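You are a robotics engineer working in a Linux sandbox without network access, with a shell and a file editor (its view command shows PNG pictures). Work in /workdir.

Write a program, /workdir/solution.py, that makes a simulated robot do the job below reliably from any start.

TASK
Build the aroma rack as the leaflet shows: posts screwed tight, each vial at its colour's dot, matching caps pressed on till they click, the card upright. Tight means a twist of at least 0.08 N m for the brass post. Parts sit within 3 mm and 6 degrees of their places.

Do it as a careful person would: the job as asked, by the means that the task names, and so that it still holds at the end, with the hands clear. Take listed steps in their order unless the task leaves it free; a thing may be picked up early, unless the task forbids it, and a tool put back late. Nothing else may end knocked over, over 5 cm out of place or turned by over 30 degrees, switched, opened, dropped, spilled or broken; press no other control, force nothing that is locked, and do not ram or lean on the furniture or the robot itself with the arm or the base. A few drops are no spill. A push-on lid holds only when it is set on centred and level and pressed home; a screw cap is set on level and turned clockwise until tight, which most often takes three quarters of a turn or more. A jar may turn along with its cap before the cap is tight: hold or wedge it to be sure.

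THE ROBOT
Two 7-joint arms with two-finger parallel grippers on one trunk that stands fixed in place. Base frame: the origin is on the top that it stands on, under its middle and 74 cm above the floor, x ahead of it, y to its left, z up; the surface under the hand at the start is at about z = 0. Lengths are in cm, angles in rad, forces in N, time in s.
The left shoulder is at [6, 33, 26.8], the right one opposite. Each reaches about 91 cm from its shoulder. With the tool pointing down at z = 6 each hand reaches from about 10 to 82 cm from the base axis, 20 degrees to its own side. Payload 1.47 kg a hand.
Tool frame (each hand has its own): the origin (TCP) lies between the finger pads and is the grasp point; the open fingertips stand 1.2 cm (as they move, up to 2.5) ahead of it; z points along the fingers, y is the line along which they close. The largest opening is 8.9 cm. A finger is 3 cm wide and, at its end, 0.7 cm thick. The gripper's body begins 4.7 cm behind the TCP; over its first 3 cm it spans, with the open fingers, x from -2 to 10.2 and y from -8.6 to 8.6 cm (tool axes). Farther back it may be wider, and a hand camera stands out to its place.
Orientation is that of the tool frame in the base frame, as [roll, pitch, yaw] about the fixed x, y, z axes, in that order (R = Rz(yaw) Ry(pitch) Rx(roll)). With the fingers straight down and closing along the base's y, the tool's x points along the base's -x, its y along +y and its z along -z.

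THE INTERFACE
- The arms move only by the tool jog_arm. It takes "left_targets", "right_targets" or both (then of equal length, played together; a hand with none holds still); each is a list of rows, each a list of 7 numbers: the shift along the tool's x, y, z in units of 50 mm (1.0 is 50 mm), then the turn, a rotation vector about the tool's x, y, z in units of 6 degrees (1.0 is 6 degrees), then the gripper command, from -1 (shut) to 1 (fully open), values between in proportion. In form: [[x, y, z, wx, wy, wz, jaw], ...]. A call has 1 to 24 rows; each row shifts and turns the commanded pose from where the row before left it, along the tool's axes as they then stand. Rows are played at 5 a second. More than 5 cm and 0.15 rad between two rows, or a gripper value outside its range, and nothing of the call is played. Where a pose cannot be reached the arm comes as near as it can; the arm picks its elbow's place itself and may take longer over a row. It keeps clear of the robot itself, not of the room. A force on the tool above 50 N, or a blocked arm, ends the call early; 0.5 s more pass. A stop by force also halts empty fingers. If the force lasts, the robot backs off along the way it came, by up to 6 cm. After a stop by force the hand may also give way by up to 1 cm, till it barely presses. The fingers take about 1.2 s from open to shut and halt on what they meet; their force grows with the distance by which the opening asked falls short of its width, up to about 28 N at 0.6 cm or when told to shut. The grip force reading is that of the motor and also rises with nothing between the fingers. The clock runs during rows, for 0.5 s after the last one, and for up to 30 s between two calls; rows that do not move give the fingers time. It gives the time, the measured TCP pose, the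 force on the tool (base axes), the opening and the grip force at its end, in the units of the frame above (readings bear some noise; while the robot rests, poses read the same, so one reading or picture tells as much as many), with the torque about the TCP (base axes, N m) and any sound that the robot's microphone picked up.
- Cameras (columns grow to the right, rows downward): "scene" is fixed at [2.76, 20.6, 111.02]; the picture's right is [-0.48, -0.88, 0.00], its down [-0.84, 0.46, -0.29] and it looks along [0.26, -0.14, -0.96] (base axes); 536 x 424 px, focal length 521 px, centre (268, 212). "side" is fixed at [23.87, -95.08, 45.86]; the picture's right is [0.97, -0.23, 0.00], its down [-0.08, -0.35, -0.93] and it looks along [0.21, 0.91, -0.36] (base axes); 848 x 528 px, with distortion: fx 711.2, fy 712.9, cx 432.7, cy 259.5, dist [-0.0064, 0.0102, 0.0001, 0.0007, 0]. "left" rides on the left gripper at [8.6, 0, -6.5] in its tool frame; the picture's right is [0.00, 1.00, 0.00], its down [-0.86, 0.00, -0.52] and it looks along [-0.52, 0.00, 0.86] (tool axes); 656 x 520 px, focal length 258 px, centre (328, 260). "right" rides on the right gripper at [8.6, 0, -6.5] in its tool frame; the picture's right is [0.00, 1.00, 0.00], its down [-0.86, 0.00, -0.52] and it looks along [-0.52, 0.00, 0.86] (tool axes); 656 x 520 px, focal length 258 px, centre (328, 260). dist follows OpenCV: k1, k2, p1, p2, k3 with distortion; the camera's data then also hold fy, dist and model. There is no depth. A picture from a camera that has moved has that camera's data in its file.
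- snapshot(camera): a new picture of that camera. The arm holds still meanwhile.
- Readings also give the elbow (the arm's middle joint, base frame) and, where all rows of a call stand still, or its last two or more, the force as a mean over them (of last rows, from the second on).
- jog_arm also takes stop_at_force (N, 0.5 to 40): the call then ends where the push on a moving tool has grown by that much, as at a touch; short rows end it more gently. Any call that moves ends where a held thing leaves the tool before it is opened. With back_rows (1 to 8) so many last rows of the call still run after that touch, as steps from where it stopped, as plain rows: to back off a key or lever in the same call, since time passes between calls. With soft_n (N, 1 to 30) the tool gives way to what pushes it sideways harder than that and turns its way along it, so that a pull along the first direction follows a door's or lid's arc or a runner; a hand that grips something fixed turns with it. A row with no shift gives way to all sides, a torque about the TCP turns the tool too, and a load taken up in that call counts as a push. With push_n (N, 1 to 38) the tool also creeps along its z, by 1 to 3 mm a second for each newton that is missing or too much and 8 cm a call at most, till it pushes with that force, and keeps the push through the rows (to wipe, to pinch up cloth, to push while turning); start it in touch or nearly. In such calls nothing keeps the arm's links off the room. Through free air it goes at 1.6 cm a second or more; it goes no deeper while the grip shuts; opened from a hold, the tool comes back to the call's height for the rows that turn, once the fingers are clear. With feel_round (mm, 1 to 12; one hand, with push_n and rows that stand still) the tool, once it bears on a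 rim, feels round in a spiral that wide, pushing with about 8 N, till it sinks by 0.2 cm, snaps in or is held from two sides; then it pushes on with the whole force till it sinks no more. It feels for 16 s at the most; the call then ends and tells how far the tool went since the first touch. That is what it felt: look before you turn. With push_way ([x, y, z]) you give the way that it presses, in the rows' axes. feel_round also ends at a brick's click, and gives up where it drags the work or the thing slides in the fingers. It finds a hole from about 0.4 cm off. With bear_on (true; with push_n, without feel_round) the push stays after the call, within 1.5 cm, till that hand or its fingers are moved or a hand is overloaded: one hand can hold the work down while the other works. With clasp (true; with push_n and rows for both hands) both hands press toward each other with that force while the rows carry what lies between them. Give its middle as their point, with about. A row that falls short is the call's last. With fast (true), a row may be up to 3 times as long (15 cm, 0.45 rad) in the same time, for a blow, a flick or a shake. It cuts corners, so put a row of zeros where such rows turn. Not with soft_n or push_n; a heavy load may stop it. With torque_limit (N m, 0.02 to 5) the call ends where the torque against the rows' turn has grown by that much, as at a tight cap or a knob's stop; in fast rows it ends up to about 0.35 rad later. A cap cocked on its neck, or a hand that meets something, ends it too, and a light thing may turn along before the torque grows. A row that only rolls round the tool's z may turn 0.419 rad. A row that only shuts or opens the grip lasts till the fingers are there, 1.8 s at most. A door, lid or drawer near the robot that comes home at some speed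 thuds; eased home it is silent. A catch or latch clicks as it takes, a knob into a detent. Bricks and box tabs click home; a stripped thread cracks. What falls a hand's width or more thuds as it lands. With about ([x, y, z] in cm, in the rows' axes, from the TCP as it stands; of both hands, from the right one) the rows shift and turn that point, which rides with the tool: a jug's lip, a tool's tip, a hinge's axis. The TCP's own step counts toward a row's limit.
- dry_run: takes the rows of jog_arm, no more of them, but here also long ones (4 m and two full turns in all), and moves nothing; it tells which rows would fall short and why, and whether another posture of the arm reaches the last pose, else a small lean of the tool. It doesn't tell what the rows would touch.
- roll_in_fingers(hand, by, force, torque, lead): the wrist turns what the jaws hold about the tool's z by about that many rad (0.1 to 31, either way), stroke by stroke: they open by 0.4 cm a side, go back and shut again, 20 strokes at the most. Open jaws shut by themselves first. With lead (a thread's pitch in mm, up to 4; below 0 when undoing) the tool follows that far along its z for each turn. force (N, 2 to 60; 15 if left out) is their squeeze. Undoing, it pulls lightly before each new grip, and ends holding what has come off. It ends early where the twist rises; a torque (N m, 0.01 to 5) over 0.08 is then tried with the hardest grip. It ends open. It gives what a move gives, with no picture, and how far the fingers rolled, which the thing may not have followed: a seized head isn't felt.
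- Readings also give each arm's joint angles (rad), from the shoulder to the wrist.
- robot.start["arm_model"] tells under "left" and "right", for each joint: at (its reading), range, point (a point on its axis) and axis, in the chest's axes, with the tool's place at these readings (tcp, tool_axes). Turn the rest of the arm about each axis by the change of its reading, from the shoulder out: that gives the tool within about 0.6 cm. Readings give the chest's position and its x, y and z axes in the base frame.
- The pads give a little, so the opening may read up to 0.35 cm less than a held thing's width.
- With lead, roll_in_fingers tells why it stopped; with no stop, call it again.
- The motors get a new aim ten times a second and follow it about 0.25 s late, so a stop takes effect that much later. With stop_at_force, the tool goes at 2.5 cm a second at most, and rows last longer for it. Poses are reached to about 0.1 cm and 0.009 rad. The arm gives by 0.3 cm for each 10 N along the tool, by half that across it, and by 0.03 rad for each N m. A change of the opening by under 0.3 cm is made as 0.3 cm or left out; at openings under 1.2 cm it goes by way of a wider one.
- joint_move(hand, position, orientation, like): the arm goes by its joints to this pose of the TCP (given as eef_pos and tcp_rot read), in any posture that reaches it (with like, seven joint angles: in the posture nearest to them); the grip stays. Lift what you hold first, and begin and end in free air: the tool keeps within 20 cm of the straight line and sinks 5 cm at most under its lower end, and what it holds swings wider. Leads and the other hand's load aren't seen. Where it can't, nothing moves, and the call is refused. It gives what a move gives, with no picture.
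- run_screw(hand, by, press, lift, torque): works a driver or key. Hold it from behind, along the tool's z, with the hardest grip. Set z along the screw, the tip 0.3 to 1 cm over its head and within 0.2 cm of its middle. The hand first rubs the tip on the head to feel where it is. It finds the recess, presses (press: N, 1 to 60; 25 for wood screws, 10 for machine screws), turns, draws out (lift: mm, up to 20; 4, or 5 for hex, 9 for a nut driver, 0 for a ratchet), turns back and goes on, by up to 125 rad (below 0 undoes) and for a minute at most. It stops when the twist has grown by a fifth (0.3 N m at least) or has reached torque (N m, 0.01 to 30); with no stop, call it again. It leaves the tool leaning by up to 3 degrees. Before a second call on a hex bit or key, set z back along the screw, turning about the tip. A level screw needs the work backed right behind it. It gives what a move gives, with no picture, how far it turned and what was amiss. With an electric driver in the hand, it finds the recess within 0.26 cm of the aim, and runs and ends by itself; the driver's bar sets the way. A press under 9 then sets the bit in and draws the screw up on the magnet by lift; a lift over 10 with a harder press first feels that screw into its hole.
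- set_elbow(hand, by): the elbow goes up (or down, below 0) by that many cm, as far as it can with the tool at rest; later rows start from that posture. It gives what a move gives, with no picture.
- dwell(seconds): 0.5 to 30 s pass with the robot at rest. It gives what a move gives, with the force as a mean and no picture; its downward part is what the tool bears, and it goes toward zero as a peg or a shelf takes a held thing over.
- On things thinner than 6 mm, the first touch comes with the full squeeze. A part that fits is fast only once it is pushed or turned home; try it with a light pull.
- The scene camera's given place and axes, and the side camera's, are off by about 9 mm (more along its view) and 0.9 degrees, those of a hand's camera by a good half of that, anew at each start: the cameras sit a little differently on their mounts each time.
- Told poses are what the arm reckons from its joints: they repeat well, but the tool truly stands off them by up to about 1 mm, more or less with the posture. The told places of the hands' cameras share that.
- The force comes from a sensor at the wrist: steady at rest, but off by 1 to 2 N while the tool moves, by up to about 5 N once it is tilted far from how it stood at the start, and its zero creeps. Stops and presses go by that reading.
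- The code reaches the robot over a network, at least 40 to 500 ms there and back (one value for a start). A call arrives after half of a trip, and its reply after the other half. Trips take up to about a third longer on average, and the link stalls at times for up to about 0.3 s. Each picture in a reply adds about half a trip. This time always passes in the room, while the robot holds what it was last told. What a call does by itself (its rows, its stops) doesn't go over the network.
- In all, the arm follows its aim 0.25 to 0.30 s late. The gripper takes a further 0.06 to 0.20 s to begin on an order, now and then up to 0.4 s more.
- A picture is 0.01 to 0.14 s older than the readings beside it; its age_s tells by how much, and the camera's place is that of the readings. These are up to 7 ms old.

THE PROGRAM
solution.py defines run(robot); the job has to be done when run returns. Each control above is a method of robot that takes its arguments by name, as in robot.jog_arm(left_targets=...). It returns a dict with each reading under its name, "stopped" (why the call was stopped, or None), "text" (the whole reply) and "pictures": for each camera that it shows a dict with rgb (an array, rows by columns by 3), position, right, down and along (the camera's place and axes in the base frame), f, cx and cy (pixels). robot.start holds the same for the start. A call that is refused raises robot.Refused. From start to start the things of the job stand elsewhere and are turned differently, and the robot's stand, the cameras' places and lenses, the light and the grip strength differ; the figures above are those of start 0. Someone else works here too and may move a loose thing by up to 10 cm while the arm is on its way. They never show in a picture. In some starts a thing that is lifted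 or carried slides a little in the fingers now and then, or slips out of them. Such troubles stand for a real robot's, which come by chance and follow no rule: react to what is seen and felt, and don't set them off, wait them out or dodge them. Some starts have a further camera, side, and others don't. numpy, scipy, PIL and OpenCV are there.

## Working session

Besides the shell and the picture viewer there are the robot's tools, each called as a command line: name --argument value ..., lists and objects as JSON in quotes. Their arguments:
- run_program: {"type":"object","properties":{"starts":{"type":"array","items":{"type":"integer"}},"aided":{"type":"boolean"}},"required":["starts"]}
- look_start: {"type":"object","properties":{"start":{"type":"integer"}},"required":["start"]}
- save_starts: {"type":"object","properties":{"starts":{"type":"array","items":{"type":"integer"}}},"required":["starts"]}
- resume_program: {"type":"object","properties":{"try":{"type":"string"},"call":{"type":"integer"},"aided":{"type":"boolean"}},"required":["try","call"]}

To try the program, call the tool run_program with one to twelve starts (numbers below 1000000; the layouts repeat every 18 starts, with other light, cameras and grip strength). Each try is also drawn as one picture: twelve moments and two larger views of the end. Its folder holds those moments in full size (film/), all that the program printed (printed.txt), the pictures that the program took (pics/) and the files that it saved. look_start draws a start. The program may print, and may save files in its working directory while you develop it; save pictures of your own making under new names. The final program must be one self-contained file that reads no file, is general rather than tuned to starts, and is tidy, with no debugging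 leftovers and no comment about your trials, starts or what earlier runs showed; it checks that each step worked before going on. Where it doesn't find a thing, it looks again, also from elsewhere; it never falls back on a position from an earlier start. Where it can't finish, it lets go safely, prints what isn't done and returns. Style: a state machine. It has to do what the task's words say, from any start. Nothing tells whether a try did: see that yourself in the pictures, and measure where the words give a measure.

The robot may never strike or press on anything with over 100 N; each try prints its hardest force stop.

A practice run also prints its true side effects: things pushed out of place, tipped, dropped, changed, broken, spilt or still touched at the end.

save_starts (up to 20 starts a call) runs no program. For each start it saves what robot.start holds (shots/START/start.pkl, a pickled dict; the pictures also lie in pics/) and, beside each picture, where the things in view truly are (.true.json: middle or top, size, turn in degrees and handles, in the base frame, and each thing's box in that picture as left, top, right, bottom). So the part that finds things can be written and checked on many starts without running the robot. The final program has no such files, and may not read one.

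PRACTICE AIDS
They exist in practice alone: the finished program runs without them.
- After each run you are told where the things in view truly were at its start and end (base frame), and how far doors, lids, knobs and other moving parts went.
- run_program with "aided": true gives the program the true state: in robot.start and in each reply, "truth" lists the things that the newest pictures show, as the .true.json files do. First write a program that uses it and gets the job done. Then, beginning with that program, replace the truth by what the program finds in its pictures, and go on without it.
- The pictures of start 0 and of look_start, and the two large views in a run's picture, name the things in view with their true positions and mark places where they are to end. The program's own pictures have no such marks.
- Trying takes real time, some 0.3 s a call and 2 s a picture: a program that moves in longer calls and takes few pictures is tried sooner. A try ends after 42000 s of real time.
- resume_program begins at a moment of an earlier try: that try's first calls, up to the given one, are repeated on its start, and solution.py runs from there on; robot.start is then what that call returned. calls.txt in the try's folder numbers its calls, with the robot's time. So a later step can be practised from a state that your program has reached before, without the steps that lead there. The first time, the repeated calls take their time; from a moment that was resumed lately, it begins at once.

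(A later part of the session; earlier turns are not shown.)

View /workdir/runs/074_start555/film.png

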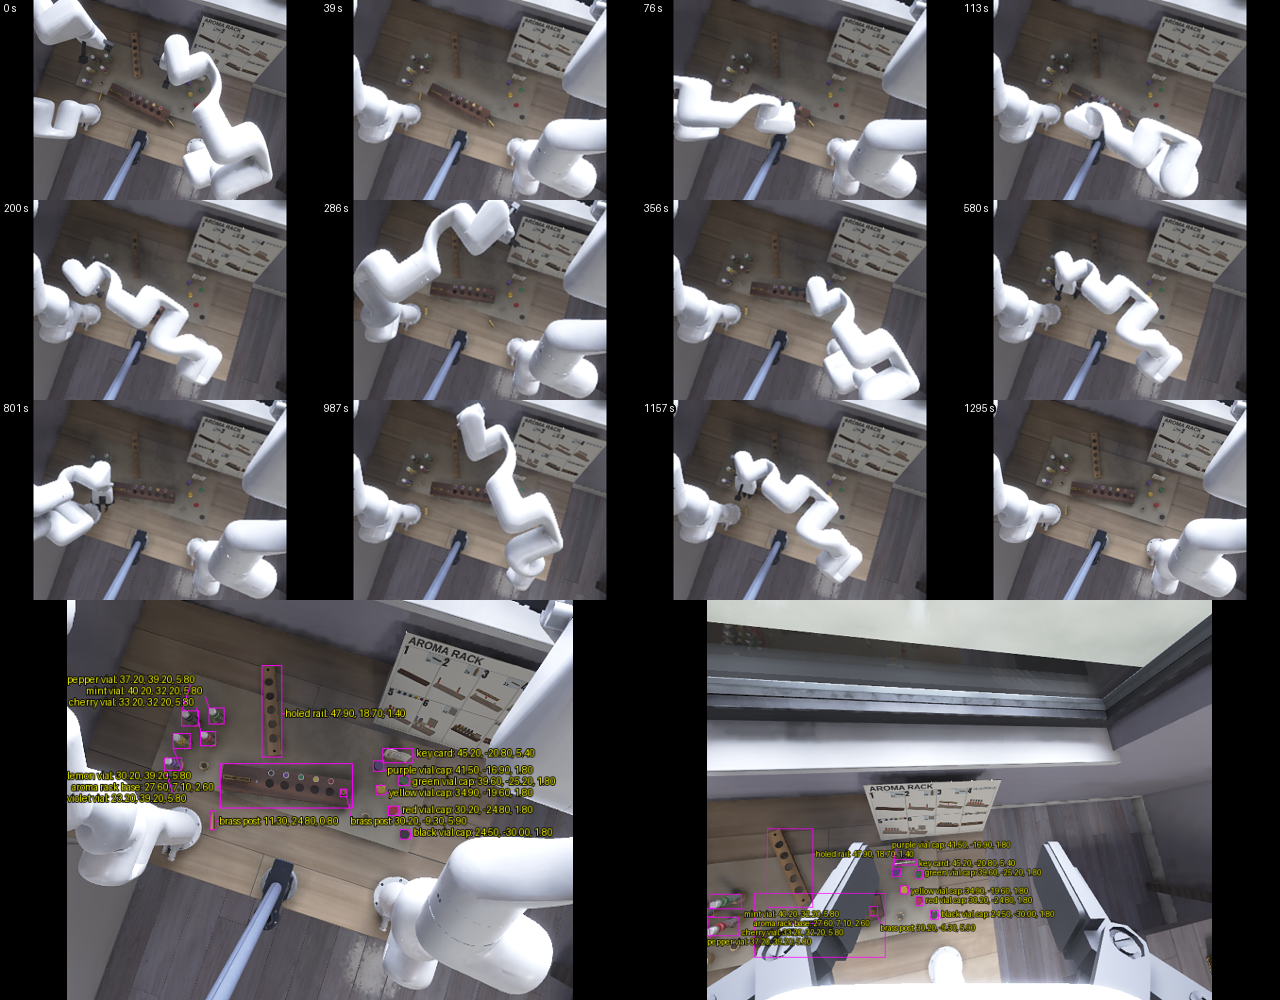

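View /workdir/runs/074_start556/film.png

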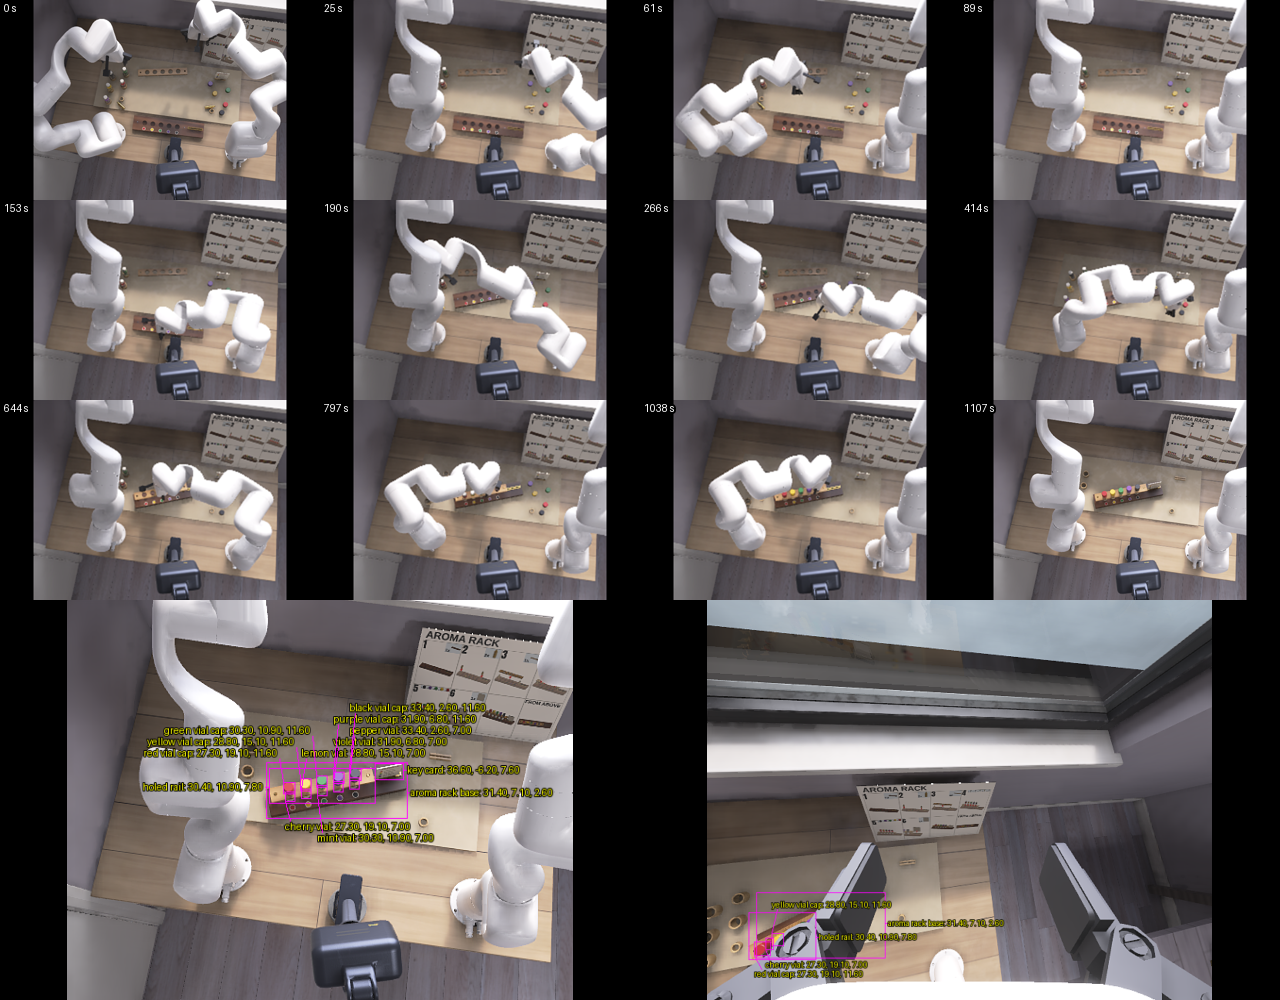

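```bash
cd /workdir && ls runs/074_start555/pics | grep png | tr '\n' ' '; echo; ls runs/074_start556/pics | grep png | tail -4; cat dev/pics.py; cat runs/074_start555/pics/$(ls runs/074_start555/pics | grep json | sed -n 32p); cat src/i_grip.py
```

```text
000_left.png 000_right.png 000_scene.png 000_side.png 005_right.png 009_right.png 013_right.png 017_right.png 020_right.png 024_right.png 031_left.png 035_left.png 039_left.png 043_left.png 046_left.png 050_left.png 054_left.png 058_left.png 062_left.png 065_left.png 069_left.png 073_left.png 080_right.png 084_right.png 088_right.png 091_right.png 096_right.png 099_right.png 103_right.png 107_right.png 111_right.png 116_right.png 120_right.png 123_right.png 130_right.png 135_right.png 138_right.png 142_right.png 145_right.png 148_right.png 152_right.png 157_right.png 161_right.png 167_left.png 174_right.png 177_right.png 180_right.png 183_right.png 186_right.png 192_right.png 195_right.png 199_right.png 202_right.png 205_right.png 209_right.png 211_right.png 221_right.png 225_right.png 229_right.png 234_right.png 242_right.png 246_right.png 251_right.png 255_right.png 263_left.png 273_right.png 278_right.png 282_right.png 286_right.png 293_left.png 303_right.png 308_right.png 312_right.png 316_right.png 325_right.png 333_right.png 337_right.png 341_right.png 346_right.png 353_right.png 361_right.png 366_right.png 370_right.png 374_right.png 380_left.png 391_right.png 395_right.png 399_right.png 403_right.png 408_right.png 417_right.png 421_right.png 426_right.png 430_right.png 436_left.png 447_right.png 451_right.png 455_right.png 459_right.png 463_right.png 472_right.png 476_right.png 479_right.png 483_right.png 489_left.png 500_right.png 504_right.png 508_right.png 512_right.png 519_left.png 529_right.png 533_right.png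 537_right.png 541_right.png 546_right.png 555_right.png 559_right.png 563_right.png 567_right.png 574_right.png 583_right.png 587_right.png 591_right.png 595_right.png 601_left.png 
604_right.png
608_right.png
611_right.png
614_right.png
import cv2,glob,numpy as np,sys
d=glob.glob('/workdir/runs/'+sys.argv[1]+'*')[0]+'/pics/'
ims=[]
for a in sys.argv[2:]:
    f=glob.glob(d+a+'_*.png')[0]; im=cv2.imread(f); cv2.putText(im,f.split('/')[-1],(5,20),0,0.7,(0,0,255),2); ims.append(im)
n=2 if len(ims) in (2,4) else 3 if len(ims)>1 else 1
while len(ims)%n: ims.append(ims[0]*0)
cv2.imwrite('/workdir/v/a.png',np.vstack([np.hstack(ims[i:i+n]) for i in range(0,len(ims),n)]))
{"position": [24.38, 20.1, 22.06], "right": [-0.8637, -0.5041, 0.003], "down": [-0.3478, 0.6003, 0.7203], "along": [-0.3648, 0.621, -0.6937], "f": 258.1, "cx": 328.0, "cy": 260.0, "age_s": 0.027}

# ---------------------------------------------------------------------------------------------
# Choosing grips
# ---------------------------------------------------------------------------------------------

WIDTHS = {"base": BASE[1], "rail": RAIL[1], "card": CARD[1], "post": 2 * POST_RADIUS, "vial": 2 * VIAL_RADIUS,
          "cap": 2 * CAP_RADIUS}
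PAD_HALF, PAD_LENGTH = 1.5, 3.0

Grip = namedtuple("Grip", "cost tool width opening")
Way = namedtuple("Way", "cost frame tool rise posture")
Carry = namedtuple("Carry", "cost hand grip pick place")


def with_plays(cost, tips, rotation, width):
    """A grip with the fingertips' middle at tips: approached wide open, and barely open for tight places."""
    tool = pose(tips - rotation[:, 2] * reach_of_tips(width), rotation)
    return [Grip(cost + extra, tool, width, min(OPEN, width + 2 * play)) for play, extra in ((0.8, 0.0), (0.3, 0.9))]


def end_grips(kind, lowest, pitches, short=0.0):
    """Grips from above the upper end of a round part, down to that height and so far short of its axis."""
    grips = []
    for pitch in pitches:
        rotation, lean = tool_down(0, pitch * DEG), abs(math.sin(pitch * DEG))
        tips = EZ * (lowest + PAD_HALF * lean) + EX * np.sign(rotation[0, 2]) * (1.3 * lean - short)
        grips += with_plays(abs(pitch) / 20 + 2 * short, tips, rotation, WIDTHS[kind])
    return grips


def side_grips(kind, heights, pitches, best_pitch):
    """Grips across a round part, centred at the heights, no deeper than they can be while it lies."""
    grips, axis = [], np.outer(np.arange(-4, 4, 0.05), EZ)
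    for (rank, height), pitch, less in itertools.product(enumerate(heights), pitches, (0.0, 0.22)):
        for rotation in (tool_down(0, pitch * DEG), tool_down(0, -pitch * DEG)):
            depth = min(1.0, WIDTHS[kind] / 2 - 0.16) - less - PAD_HALF * abs(math.cos(pitch * DEG))
            tips = EX * np.sign(rotation[0, 2]) * depth
            local = (axis - tips) @ rotation
            held = axis[(np.abs(local[:, 0]) < PAD_HALF) & (local[:, 2] < 0) & (local[:, 2] > -PAD_LENGTH)]
            cost = 0.3 * rank + abs(pitch - best_pitch) / 25 + 5 * less
            grips += with_plays(cost, tips + height * EZ - held.mean(0), rotation, WIDTHS[kind])
    return grips


def tipping_grips(frame):
    """Grips on a cap, upright in the frame, whose fingertips clear the ground both as it stands and as it lies."""
    grips = []
    for rank, pitch in enumerate(symmetric(60, 66, 53, 46)):
        rotation, angle = tool_down(0, pitch * DEG), abs(pitch * DEG)
        beyond = np.sign(rotation[0, 2]) * (CAP_RADIUS - 0.22 - PAD_HALF * math.cos(angle))
        tips = beyond, 0, 0.22 + PAD_HALF * math.sin(angle)
        grips += with_plays(0.5 + 0.15 * rank, apply(frame, tips), frame[:3, :3] @ rotation, WIDTHS["cap"])
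    return grips


def lengthwise_grips(kind):
    """Grips on both ends of a round part that lies; they serve where its sides cannot be reached."""
    grips = []
    for (shift, depth, cost), sense in itertools.product(((0, 0.6, 1.5), (1.0, 0.45, 2), (-1.0, 0.45, 2)), (1, -1)):
        rotation = np.column_stack([sense * EY, sense * EZ, EX])
        grips += with_plays(cost, np.array([depth, shift, HEIGHTS[kind] / 2]), rotation, HEIGHTS[kind])
    return grips if HEIGHTS[kind] < OPEN - 1 else []


def flat_grips(kind, lowest, offsets, pitches, extra=0.0):
    """Grips from above across the width of the base, the rail or the card."""
    grips = []
    for (rank, x), pitch, yaw in itertools.product(enumerate(offsets), pitches, (0, math.pi)):
        tips = np.array([x, 0, lowest + PAD_HALF * abs(math.sin(pitch * DEG))])
        grips += with_plays(extra + abs(pitch) / 20 + 0.3 * rank, tips, tool_down(yaw, pitch * DEG), WIDTHS[kind])
    return grips


def edge_grips(heights, pitches):
    """Grips on the side edges of a card that lies with its y up; those with pitch > 0 serve once it is upright too."""
    grips = []
    for (rank, pitch), (order, height), sense in itertools.product(enumerate(pitches), enumerate(heights), (1, -1)):
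        forward = -EY * math.cos(pitch * DEG) - EZ * math.sin(pitch * DEG)
        tips = height * EZ + (PAD_HALF * abs(math.sin(pitch * DEG)) - 0.04) * EY
        rotation = np.column_stack([np.cross(sense * EX, forward), sense * EX, forward])
        grips += with_plays(0.4 * rank + 0.2 * order, tips, rotation, CARD[0])
    return grips


def symmetries(kind, angles=range(0, 360, 15)):
    angles = angles if kind in PAINTED else (0,) if kind == "base" else (0, 180)
    return np.array([flat_pose(0, 0, 0, angle * DEG) for angle in angles])


def hooks(part):
    """The points in the holes of a rail that lies about flat, middle first, for a fingertip's corner to hook in."""
    if part.kind != "rail" or abs(part.pose[2, 2]) < 0.88:
        return []
    return [apply(part.pose, (x, 0, RAIL[2] / 2)) for x in sorted(HOLES, key=abs)]


def spun_level(frame):
    """The pose of a round part that lies, turned about its axis so that its y is level."""
    across = unit(np.cross(EZ, frame[:3, 2]))
    return pose(frame[:3, 3], np.column_stack([np.cross(across, frame[:3, 2]), across, frame[:3, 2]]))


BASE_OFFSETS = (1, 3, -1, 5, -3, 7, -5)
# Grips with which a part goes into its seat, and for round parts those to stand it up or lay it down.
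SEAT_GRIPS = {
    "base": flat_grips("base", 0.4, BASE_OFFSETS, symmetric(0, 15, 30))
    + flat_grips("base", 1.12, BASE_OFFSETS, symmetric(0, 15), 1.5),
    "rail": flat_grips("rail", 0.16, symmetric(0, 2.2, 4.4, 6.6), (0,)),
    "card": flat_grips("card", 5.5, (0,), symmetric(0, 15, 30)),
    "post": end_grips("post", 1.7, (0,)),
    "vial": end_grips("vial", 7.0, symmetric(0, 15, 30)),
    "cap": end_grips("cap", 0.25, (0,))}
STAND_GRIPS = {
    "post": end_grips("post", 1.7, symmetric(0, 15, 30, 45)) + side_grips("post", (3.2, 2.4), (65, 50, 78), 65),
    "vial": end_grips("vial", 6.0, symmetric(0, 15, 30, 45))
    + side_grips("vial", (6.0, 7.0, 5.0, 7.8), (65, 50, 78), 65),
    "cap": end_grips("cap", 0.25, symmetric(0, 15, 30, 45, 60)) + tipping_grips(np.eye(4))
    + end_grips("cap", 0.2, symmetric(2, 12, 22, 32), 0.9)}
LAY_HEIGHTS = {"post": (2.2, 3.3, 1.0, 4.3, 0.0), "cap": (0.85,),
               "vial": (4.6, 3.6, 5.6, 2.6, 6.6, 1.6, 7.6, 0.8, 8.3, 0.0, 9.0)}
LAY_GRIPS = {kind: side_grips(kind, heights, (90, 75, 105, 60, 120, 45, 135), 90) + lengthwise_grips(kind)
             for kind, heights in LAY_HEIGHTS.items()}
LAY_GRIPS["cap"] += tipping_grips(pose(CAP_HEIGHT * EZ, turn(EY * math.pi)))
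LAY_GRIPS["card"] = edge_grips((4.5, 2.5, 6.5, 1.0, 8.0), symmetric(0, 20, 40))
EDGE_GRIPS = edge_grips((6.5, 4.5), (30, 18, 45))
SHUT = Grip(0.0, None, 0.0, 0.0)
DETOUR, STEP_BACK, ROLL_RISE = 2.5, 3.0, 6.0


class GripPlanner:
    """Finds a hand and a grip with which a part can be both taken and set where it has to go."""

    def __init__(self, planner):
        self.planner, self.world = planner, planner.world
        self.avoid, self.failures, self.moved_from = [], Counter(), defaultdict(list)

    def shun(self, part, carry, way):
        """Makes a way that has failed, and the hand that tried it, dearer for later plans."""
        self.avoid.append(way.tool)
        self.failures[part, carry.hand] += 1

    def rise(self, part, frame):
        """How far over this pose the hand, with the part or without, is clear of the things around."""
        middle = middle_of(part, frame)
        around = {"base": 22, "rail": 17}.get(part.kind, 9)
        tops = [solid.frame[2, 3] + solid.extent[2] for solid in self.world.things([part])
                if solid.distance(np.array([*middle[:2], solid.frame[2, 3]])) < around]
        return max([6.0] + [top + 2.8 - min(frame[2, 3], middle[2]) for top in tops])

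    def squeeze(self, part, tools, grip, least=0.14):
        """What it costs that the hand comes near things on its way down to the tools; inf if too near."""
        costs = 5 * np.abs(tools[:, 2, 1])
        costs[(np.abs(tools[:, 2, 1]) > 0.4) | (tools[:, 2, 2] > -0.15)] = np.inf
        for failed in self.avoid:
            costs += 1.5 * (np.abs(tools - failed)[:, :3].max(1) < (0.3, 0.3, 0.3, 0.6)).all(1)
        for width, heights in ((grip.width, (0,)), (grip.opening, (0,)), (grip.opening, (0, 1, 2.2, 3.5, 5, 7))):
            todo = np.flatnonzero(costs < np.inf)
            if len(todo):
                line = np.stack([shifted(tools[todo], height * EZ) for height in heights], 1)
                ground, others = (gaps.min(1) for gaps in self.planner.hand_gaps(line, width, [part]))
                fits = (ground > least - 0.06) & (others > least)
                costs[todo] += np.where(fits, 2 * np.maximum(0, 0.7 - others) ** 2, np.inf)
        return costs

    def open_ways(self, part, places, grip, facing=None):
        """The ways down to the places, given as (cost, pose), on which the hand has room.

        The card's faces look alike, but it is turned round only where it has to be taken by its edges.
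        """
        ways = []
        for cost, frame in places:
            if part.kind in PAINTED and is_lying(frame):
                frames = spun_level(frame) @ symmetries(part.kind, np.add.outer((0, 180), (0, 7, -7, 15, -15)).ravel())
            else:
                frames = frame @ symmetries(part.kind)[:1 if grip.width == CARD[1] else None]
            tools, rise = frames @ grip.tool, self.rise(part, frame)
            costs = cost + self.squeeze(part, tools, grip)
            if facing is not None:
                costs += 0.1 * np.clip(((tools[:, :3, 3] - facing) * tools[:, :3, 0])[:, :2].sum(1), 0, 12)
            ways += [Way(*way, rise, None) for way in zip(costs, frames, tools) if way[0] < np.inf]
        return sorted(ways, key=lambda way: way.cost)[:60]

    def best_way(self, hand, ways, opening):
        lines = np.array([[shifted(way.tool, share * way.rise * EZ) for share in (1, 0.5, 0)] for way in ways])
        postures, costs = self.planner.postures(hand, lines, opening)
        costs += [way.cost for way in ways]
        best = int(np.argmin(costs))
        return ways[best]._replace(cost=costs[best], posture=postures[best])

    def carry(self, part, goals, grips, facing=None):
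        """The cheapest carry of the part to one of the goals, given as (cost, pose); None if there is none."""
        best = None
        for grip in sorted(grips, key=lambda grip: grip.cost):
            if best is not None and best.cost < grip.cost + 0.6:
                break
            picks = self.open_ways(part, [(0.0, part.pose)], grip)
            places = self.open_ways(part, goals, grip, facing) if picks else []
            for hand in HANDS if places else ():
                pick = self.best_way(hand, picks, grip.opening)
                if pick.cost < np.inf:
                    place = self.best_way(hand, places, grip.opening)
                    cost = grip.cost + pick.cost + place.cost + 0.5 * self.failures[part, hand]
                    if cost < (np.inf if best is None else best.cost):
                        best = Carry(cost, hand, grip, pick, place)
        return best

    def room_for(self, part, frames, margin):
        """The gap, up to the margin, that the part would have to other things at each of the poses."""
        return clearance(self.world.things([part]) + self.world.frame + self.world.room(),
                         place_spheres(frames, COVERS[part.kind]), margin)

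    def stands(self, part, near, count=3):
        """Free places on the board, as (cost, pose), to stand a round part on; close to the point is cheap."""
        world = self.world
        frames = world.board @ np.array([flat_pose(x, y, BOARD_TOP)
                                         for x in range(-12, 13, 2) for y in range(-34, 35, 2)])
        points = frames[:, :3, 3]
        costs = 0.01 * np.linalg.norm(points - near, axis=1) + 0.4 * (6 - self.room_for(part, frames, 6.0))
        costs += 0.03 * np.abs(points[:, 0] - 35) + 0.02 * np.maximum(0, np.abs(points[:, 1]) - 20)
        chosen = []
        for index in np.argsort(costs):
            if len(chosen) < count and all(length(points[index] - points[other]) > 7 for other in chosen):
                chosen.append(index)
        return [(costs[index] - costs.min(), frames[index]) for index in chosen]

    def couches(self, part, near):
        """Free places, as (cost, pose), to lay a round part or the card down on; none is like one that it has had.

        A round part is best laid across the board, so that it cannot roll off one of the long edges.
        """
        middle, earlier = pose(-HEIGHTS[part.kind] / 2 * EZ), self.moved_from[part]

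        def is_new(frame):
            return all(length(middle_of(part, frame) - middle_of(part, old)) > 5 or frame[:3, 2] @ old[:3, 2] < 0.6
                       for old in earlier + [part.pose])

        places = [(cost + len(earlier) + 0.8 * abs(math.sin(yaw)) * (part.kind in PAINTED),
                   lying_pose(frame[:3, 3] + WIDTHS[part.kind] / 2 * EZ, yaw) @ middle)
                  for cost, frame in self.stands(part, near, 2 + len(earlier)) for yaw in np.arange(0, 360, 45) * DEG]
        return [(cost, frame) for cost, frame in places
                if is_new(frame) and self.room_for(part, frame[None], 1.0)[0] > 0.3]

    def bed_costs(self, frames):
        """How ill each pose suits the base: it has to lie wholly on the board, clear of things and in easy reach."""
        corners = place_spheres(frames, sphere_grid((-19, 19), (-3.9, 3.9), (0,), 0))[..., :3]
        gaps, rows = self.room_for(self.world.base, frames, 4.0), frames @ (ROW_X, 0, 0, 1)
        swept = place_spheres(frames, sphere_grid((ROW_X - PIN_HOLE_X, ROW_X + PIN_HOLE_X), (ROW_Y,), (9.5,), 5.5))
        gaps = np.minimum(gaps, 4 * clearance(self.world.things([self.world.base]) + self.world.frame, swept, 1.0))
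        costs = 0.5 * (4 - gaps) + 0.12 * np.abs(rows[:, 0] - 30) + 0.03 * np.abs(rows[:, 1]) + np.abs(frames[:, 0, 0])
        return np.where(self.world.on_board(corners, 0.3).all(1) & (gaps > 0.8), costs, np.inf)

    def beds(self, count=6):
        """The best places for the base, as (cost, pose)."""
        world = self.world
        yaw = math.copysign(math.pi / 2, heading((inverse(world.board) @ world.base.pose)[:3, 0]))
        frames = world.board @ np.array([flat_pose(x, y, BOARD_TOP, yaw + skew * DEG) for x in range(-11, 11)
                                         for y in range(-12, 13, 2) for skew in symmetric(0, 10, 20)])
        costs = self.bed_costs(frames)
        return [(costs[index], frames[index]) for index in np.argsort(costs)[:count] if costs[index] < np.inf]

    def base_carry(self):
        """A carry that puts the base flat on the board in easy reach; None if it lies well enough."""
        base, beds = self.world.base, self.beds()
        here = self.bed_costs(base.pose[None])[0] if tilt(base.pose) < 0.7 * DEG else np.inf
        if not beds or here < beds[0][0] + 1.0:
            return None
        carry = self.carry(base, beds, SEAT_GRIPS["base"])
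        if carry is None and here == np.inf:
            raise Hopeless("the base cannot be gripped")
        return carry

    def next_carry(self, part, seats):
        """The next carry on the part's way to a seat: that seat, or None for a place in between, and the carry."""
        base, kind, options = self.world.base.pose, part.kind, []
        grips = SEAT_GRIPS[kind] if part.pose[2, 2] > 0.7 else []
        stopovers = [(self.stands, STAND_GRIPS), (self.couches, LAY_GRIPS)] if kind in PAINTED else []
        if kind == "card" and tilt(part.pose) > 10 * DEG:
            grips, stopovers = grips + EDGE_GRIPS, [(self.couches, LAY_GRIPS)]
        for seat in seats:
            carry = self.carry(part, [(0.0, base @ seat)], grips, apply(base, (ROW_X, 0, 0)))
            options += [(carry.cost, seat, carry)] if carry else []
        detour, near = DETOUR if options else 0.0, (part.pose[:3, 3] + apply(base, seats[0][:3, 3])) / 2
        for goals, grips in stopovers:
            if all(option[0] > detour + 0.5 for option in options):
                carry = self.carry(part, goals(part, near), grips[kind])
                options += [(carry.cost + detour, None, carry)] if carry else []
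            detour += DETOUR
        return min(options, key=lambda option: option[0], default=(0, None, None))[1:]

    def shifts(self, part):
        """Level shifts, as (cost, shift), that would slide a hemmed-in part into the open; the best come first."""
        world, frame = self.world, part.pose
        along = frame[:3, 2] if is_lying(frame) else frame[:3, 0]
        if part.kind not in PAINTED or not is_lying(frame):
            ways = [(0.4 * (angle % 90 > 0), level(heading(along) + angle * DEG)) for angle in range(0, 360, 30)]
        else:
            ways = [(0.8 * (skew != 0), level(heading(along) + (back + skew) * DEG))
                    for back in (0, 180) for skew in symmetric(0, 20)]
        options = []
        for (cost, way), far in itertools.product(ways, (4, 7, 11, 16)):
            path = np.array([shifted(frame, step * way) for step in range(far + 1)])
            over_ground = clearance(world.ground(), place_spheres(path, COVERS[part.kind]))
            gaps = np.minimum(self.room_for(part, path, 5.0), 5 + 20 * over_ground)
            end = middle_of(part, path[-1])[:2]
            graze = max(0.0, min(gaps[0], 0) - gaps.min() - 0.25)
            if graze < 0.6 and ((TABLE_LOW + 10 < end) & (end < TABLE_HIGH - 10)).all():
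                cost += 10 * graze + 0.12 * far + 3 * (part is world.rail and not self.frees_rail(path[-1]))
                options.append((cost - self.room_for(part, path[-1:], 4.0)[0], far * way))
        return sorted(options, key=lambda option: option[0])

    def frees_rail(self, frame):
        """Whether the fingers would get around the rail if it lay flat at this place."""
        flat = flat_pose(*frame[:2, 3], float(self.world.floor(frame[:3, 3])), heading(frame[:3, 0]))
        return any(self.open_ways(self.world.rail, [(0.0, flat)], grip) for grip in SEAT_GRIPS["rail"])

    def behind(self, part, way):
        """Where the fingertips start to push the part that way; None if they would pass over it."""
        body, middle = place_spheres(part.pose, COVERS[part.kind]), middle_of(part)
        ahead = body[:, :3] @ way - body[:, 3]
        *rear, radius = body[ahead < ahead.min() + 0.2].mean(0)
        tips = rear - (radius + 2.3) * way
        if part.kind == "card":
            tips = middle + (tips - middle) @ way * way
        floor = self.world.floor(tips + np.outer((-1.5, 0, 1.5), way)).max()
        tips[2] = max(rear[2] - 0.35, floor + 0.28)
        return tips if floor < rear[2] + 0.2 else None

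    def strokes(self, part):
        """The ways to slide the part into the open, best first, as (cost, hooked in, fingertips' start, shift)."""
        options = []
        for cost, shift in self.shifts(part):
            options += [(cost + 0.3 * rank, True, tips, shift) for rank, tips in enumerate(hooks(part))]
            tips = self.behind(part, unit(shift))
            options += [] if tips is None else [(cost + 1.5, False, tips, shift)]
        return sorted(options, key=lambda option: option[0])

    def slide(self, part):
        """A stroke of the shut fingertips that slides the part into the open, as a carry; None if there is none."""
        leans = [lean for lean in itertools.product(symmetric(0, 15, 30), repeat=2) if math.hypot(*lean) < 35]
        turns = np.array([pose(rotation=tool_down(yaw * DEG, pitch * DEG, roll * DEG))
                          for yaw in range(0, 360, 30) for pitch, roll in leans])
        turns = turns @ pose(-reach_of_tips(0.0) * EZ)
        corners = np.array([tool @ pose(np.sign(tool[2, 0]) * PAD_HALF * EX)
                            for tool in turns if abs(tool[2, 0]) > 0.4])
        fingers = place_spheres(turns, hand_spheres(0.0))
        turns[:, 2, 3] -= (fingers[..., 2] - fingers[..., 3]).min(1)
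        rise, best = self.rise(part, part.pose), None
        for cost, hooked, tips, shift in self.strokes(part):
            if best is not None and best.cost < cost + 1:
                break
            starts = flat_pose(*tips, heading(shift)) @ (corners if hooked else turns)
            stroke = shift + (0.5 if hooked else 1.5) * unit(shift)
            costs = cost + 4 * (1 + starts[:, 2, 2]) + (1 + 2 * hooked) * np.abs(starts[:, :3, 0] @ unit(shift))
            for failed in self.avoid:
                costs += 1.5 * (np.linalg.norm(starts[:, :3, 3] - failed[:3, 3], axis=1) < 1.5)
            steps = [(height * EZ, [part] if hooked else []) for height in (0, 1.5, 3, 5, 7)]
            steps += [(share * stroke + height * EZ, [part]) for share in np.linspace(1, 0.1, 10) for height in (0, 4)]
            for step, without in steps:
                todo = np.flatnonzero(costs < np.inf)
                if len(todo):
                    gaps = np.min(self.planner.hand_gaps(shifted(starts[todo], step), 0.0, without), 0)
                    costs[todo[gaps < 0.15]] = np.inf
            todo = np.argsort(costs)[:min(60, np.isfinite(costs).sum())]
            lines = np.stack([shifted(starts[todo], step)
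                              for step in (rise * EZ, 0, stroke / 2, stroke, stroke + rise * EZ)], 1)
            for hand in HANDS if len(todo) else ():
                postures, strain = self.planner.postures(hand, lines, 0.0)
                strain += costs[todo] + 0.5 * self.failures[part, hand]
                index = np.argmin(strain)
                if strain[index] < (np.inf if best is None else best.cost):
                    ways = [Way(0.0, shifted(part.pose, moved), lines[index, row], rise, postures[index])
                            for moved, row in ((0, 1), (shift, 3))]
                    best = Carry(strain[index], hand, SHUT, *ways)
        return best

    def roll(self, part):
        """A stroke of the shut fingertips over a round part by a wall that rolls it out; None if there is none.

        The hand reaches no farther than is known to be free, so its margins are checked a step back from the wall.
        """
        if part.kind not in PAINTED or not is_lying(part.pose):
            return None
        radius, middle = WIDTHS[part.kind] / 2, apply(part.pose, SHAPES[part.kind][0].frame[:3, 3])
        across = unit(np.cross(EZ, part.pose[:3, 2]))
        gaps = clearance(self.world.walls(), np.array([[(*middle + step * across, 0)] for step in (-1, 1)]), 12)
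        if abs(gaps[1] - gaps[0]) < 1.0:
            return None
        way, free, carries = across * np.sign(gaps[1] - gaps[0]), max(radius, gaps.mean() - 1.3), []
        for lean, swing, sense in itertools.product(np.radians((23, 27)), np.radians(symmetric(0, 11, 22)), (1, -1)):
            slope = way * math.cos(lean) - EZ * math.sin(lean)
            normal = np.cross(slope, np.cross(EZ, way))
            reach = min(2.7, (free + radius * math.sin(lean) - 0.2) / math.cos(lean))
            tips = middle + (radius + 0.6 * abs(swing)) * normal + (PAD_HALF - reach) * slope
            rotation = turn(swing * slope) @ np.column_stack([sense * slope, np.cross(sense * slope, normal), -normal])
            start = pose(tips - reach_of_tips(0.0) * rotation[:, 2], rotation)
            end, spheres = shifted(start, 0.85 * reach * (way + slope)), place_spheres(start, hand_spheres(0.0))
            line = shifted([shifted(start, ROLL_RISE * EZ), start, end], STEP_BACK * way)
            if (((middle - spheres[:, :3]) @ way + spheres[:, 3]).max() > free
                    or np.min(self.planner.hand_gaps(line, 0.0, [part])) < 0.05):
                continue
            for hand in HANDS:
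                (posture,), (cost,) = self.planner.postures(hand, line[None], 0.0)
                ways = [Way(0.0, shifted(part.pose, moved * way), tool, ROLL_RISE, posture)
                        for moved, tool in ((0, start), (reach, end))]
                carries.append(Carry(cost + 2 * abs(swing) + 0.5 * self.failures[part, hand], hand, SHUT, *ways))
        return min((carry for carry in carries if carry.cost < np.inf), key=lambda carry: carry.cost, default=None)
```

```bash
cd /workdir && python dev/pics.py 074_start555 099 103 107 111 116 120 && cp v/a.png v/a1.png && python dev/pics.py 074_start555 209 211 221 225 234 263 && cp v/a.png v/a2.png && python dev/pics.py 074_start556 608 611 && cp v/a.png v/a3.png; sed -n 1,60p src/c_world.py; sed -n 150,254p src/c_world.py
```

```text
# ---------------------------------------------------------------------------------------------
# The kit, the work board and the room
# ---------------------------------------------------------------------------------------------
# A part's frame has its origin in the middle of its foot and z up; x runs along the base (toward
# the card slot), the rail and the card.

BOARD = np.array([32.0, 80.0, 0.9])
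BOARD_TOP = BOARD[2]
BOARD_CUPS = [(-2.5, 25), (-5.5, 32), (4.5, 25), (-12.5, 32), (1.5, 32)]
BOARD_RINGS = [(-10.4, 25), (-10.4, -25)]
BOARD_CARD_STAND = (9.5, -28)
CUP_RADIUS, CUP_HEIGHT, RING_RADIUS, RING_HEIGHT = 1.72, 2.2, 1.33, 1.0
CARD_STAND = np.array([1.5, 6.0, 1.2])

BASE = np.array([38.0, 7.8, 2.2])
RAIL = np.array([28.0, 4.0, 0.9])
CARD = np.array([7.0, 0.3, 9.0])
# The card's coloured dots, which both of its faces bear, and their radius.
CARD_DOTS, CARD_DOT_RADIUS = np.array([(2.13, CARD[1] / 2, 6.6 - 1.1 * row) for row in range(5)]), 0.4
HOLES = 4.4 * np.arange(-2, 3)
HOLE_RADIUS, PIN_HOLE_RADIUS, PIN_HOLE_X = 1.275, 0.42, 12.6
ROW_X, ROW_Y, DOT_Y, DOT_Z = -4.0, 0.3, -2.81, 2.265
DOT_RADIUS, DOT_RIM_RADIUS, POCKET_DEPTH = 0.65, 0.87, 1.0
STUD_RADIUS, STUD_HEIGHT = 0.3, 1.0
SLOT_X, HOLDER = 14.38, np.array([7.96, 1.18, 1.18])
POST_RADIUS, POST_SHOULDER, PIN_RADIUS, PIN_TOP, POST_LENGTH = 0.79, 4.2, 0.385, 5.2, 5.6
VIAL_RADIUS, BAND, STOPPER_RADIUS, STOPPER, VIAL_LENGTH = 1.21, (6.28, 8.48), 0.96, (8.65, 9.6), 9.7
CAP_RADIUS, CAP_BORE, CAP_RIM, CAP_HEIGHT, CAP_SEAT = 1.33, 1.0, 1.74, 1.85, 8.58
HEIGHTS = {"base": BASE[2], "rail": RAIL[2], "card": CARD[2], "post": POST_LENGTH, "vial": VIAL_LENGTH,
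           "cap": CAP_HEIGHT}
COLOURS = ("red", "yellow", "green", "purple", "black")


class Solid:
    """A box, or a cylinder about its z, given by its middle's pose and its half sizes."""

    def __init__(self, frame, half, is_round=False):
        self.frame, self.half, self.is_round = frame, np.array(half, float), is_round
        self.extent = np.abs(frame[:3, :3]) @ self.half
        self.ball = (*frame[:3, 3], length(self.half))

    def moved(self, frame):
        return Solid(frame @ self.frame, self.half, self.is_round)

    def distance(self, points):
        local = (points - self.frame[:3, 3]) @ self.frame[:3, :3]
        if self.is_round:
            beyond = np.stack([np.hypot(local[..., 0], local[..., 1]), np.abs(local[..., 2])], -1)
            beyond -= self.half[1:]
        else:
            beyond = np.abs(local) - self.half
        return np.linalg.norm(np.maximum(beyond, 0), axis=-1) + np.minimum(beyond.max(-1), 0)

    def hides(self, points, eye, slack=0.04):
        """Which of the points lie behind the solid as seen from the eye."""
        start = (points - self.frame[:3, 3]) @ self.frame[:3, :3]
        way = (eye - self.frame[:3, 3]) @ self.frame[:3, :3] - start + 1e-9
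        half = self.half - slack
        a, b = (-half - start) / way, (half - start) / way

class World:
    """What is known about the places of the parts, the board and the room around it."""

    def __init__(self):
        self.board, self.least_y, self.frame, self.feet = None, -13.0, list(MAST), []
        self.base, self.rail, self.card = Part("base"), Part("rail"), Part("card")
        self.posts = [Part("post", number=number) for number in (1, 2)]
        self.vials = [Part("vial", colour) for colour in COLOURS]
        self.caps = [Part("cap", colour) for colour in COLOURS]
        self.parts = [self.base, *self.posts, self.rail, *self.vials, *self.caps, self.card]
        self.dots = None

    def set_base(self, frame):
        """Places the base and every part that is seated on it."""
        self.base.pose = frame
        for part in self.parts:
            if part.seat is not None:
                part.pose = None if frame is None else frame @ part.seat

    def place(self, part, frame):
        if part is self.base:
            self.set_base(frame)
        part.pose, part.doubted = frame, False

    def free_seats(self, part):
        """Where the part may go, as poses on the base."""
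        if part.kind == "post":
            seats = [flat_pose(ROW_X + x, ROW_Y, BASE[2]) for x in (-PIN_HOLE_X, PIN_HOLE_X)]
            return [seat for seat in seats if not any(np.array_equal(post.seat, seat) for post in self.posts)]
        if part.kind == "rail":
            return [flat_pose(ROW_X, ROW_Y, BASE[2] + POST_SHOULDER)]
        if part.kind == "card":
            return [flat_pose(SLOT_X, ROW_Y, BASE[2])]
        height = BASE[2] - POCKET_DEPTH + (CAP_SEAT if part.kind == "cap" else 0)
        return [flat_pose(ROW_X + HOLES[self.dots.index(part.colour)], ROW_Y, height)]

    def seat_under(self, part):
        """The free seat in which the part stands already, if there is one."""
        for seat in self.free_seats(part):
            off = inverse(self.base.pose @ seat) @ part.pose
            higher_end = off[2, 3] + SHAPES[part.kind][0].half[0] * abs(off[2, 0])
            if length(off[:2, 3]) < 0.35 and higher_end < 0.75 and tilt(off) < 7 * DEG:
                return seat
        return None

    def card_slots(self):
        """The card's poses in its stand on the board and in its slot on the base."""
        stand = self.board @ flat_pose(*BOARD_CARD_STAND, BOARD_TOP, -math.pi / 2)
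        return [stand] + ([] if self.base.pose is None else [self.base.pose @ self.free_seats(self.card)[0]])

    def slot_near(self, frame):
        """The slot in which a card at this pose stands, whichever face it shows; None if there is none."""
        for slot in self.card_slots():
            off = inverse(slot) @ frame
            if length(off[:3, 3]) < 1.0 and min(abs(off[0, 0]), off[2, 2]) > math.cos(10 * DEG):
                return slot
        return None

    def on_board(self, points, inset=0.0):
        local = apply(inverse(self.board), points)
        return (np.abs(local[..., :2]) < BOARD[:2] / 2 - inset).all(-1)

    def is_perched(self, part):
        """Whether the part is a post that lies across the board's edge."""
        ends = apply(part.pose, [-0.8 * EZ, (POST_LENGTH + 0.8) * EZ])
        return part.kind == "post" and is_lying(part.pose) and self.on_board(ends).sum() == 1

    def floor(self, points):
        """The height of what bears a thing at these places: the base, the board or the table."""
        heights = np.where(self.on_board(points), BOARD_TOP, 0.0)
        if self.base.pose is None:
            return heights
        on_base = (np.abs(apply(inverse(self.base.pose), points)[..., :2]) < BASE[:2] / 2).all(-1)
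        return np.where(on_base, self.base.pose[2, 3] + BASE[2], heights)

    def ground(self):
        table = [box((400, 400, 20), z=-20)]
        return table + ([box((44, 100, 12), 32, -3)] if self.board is None else [box(BOARD).moved(self.board)])

    def holders(self):
        if self.board is None:
            return []
        solids = [cylinder(CUP_RADIUS, CUP_HEIGHT, x, y, BOARD_TOP) for x, y in BOARD_CUPS]
        solids += [cylinder(RING_RADIUS, RING_HEIGHT, x, y, BOARD_TOP) for x, y in BOARD_RINGS]
        solids.append(box(CARD_STAND, *BOARD_CARD_STAND, BOARD_TOP))
        return [solid.moved(self.board) for solid in solids]

    def around_board(self, solids):
        """The solids placed around the board, or around all its likely places while it is unseen."""
        boards = [flat_pose(29, y, 0) for y in (self.least_y, 9)] if self.board is None else [self.board]
        return [solid.moved(board) for board in boards for solid in solids]

    def walls(self):
        return self.around_board([box((200, 20, 200), 0, 72), box((20, 300, 200), 49)])

    def room(self):
        """The walls, the sill, the leaflet and its prop."""
        slope = turn(EY * math.atan2(14.6, 26.5))
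        leaflet = Solid(pose(np.array([24.7, -38.5, 13.25]) + slope @ (4, 0, 0), slope), (4.2, 22, 15.6))
        return self.walls() + self.around_board([box((12, 150, 6), 39, -49, 30), leaflet, box((16, 44, 12), 32, -38.5)])

    def things(self, without=()):
        return self.feet + self.holders() + [s for part in self.parts if part not in without for s in part.solids()]
```

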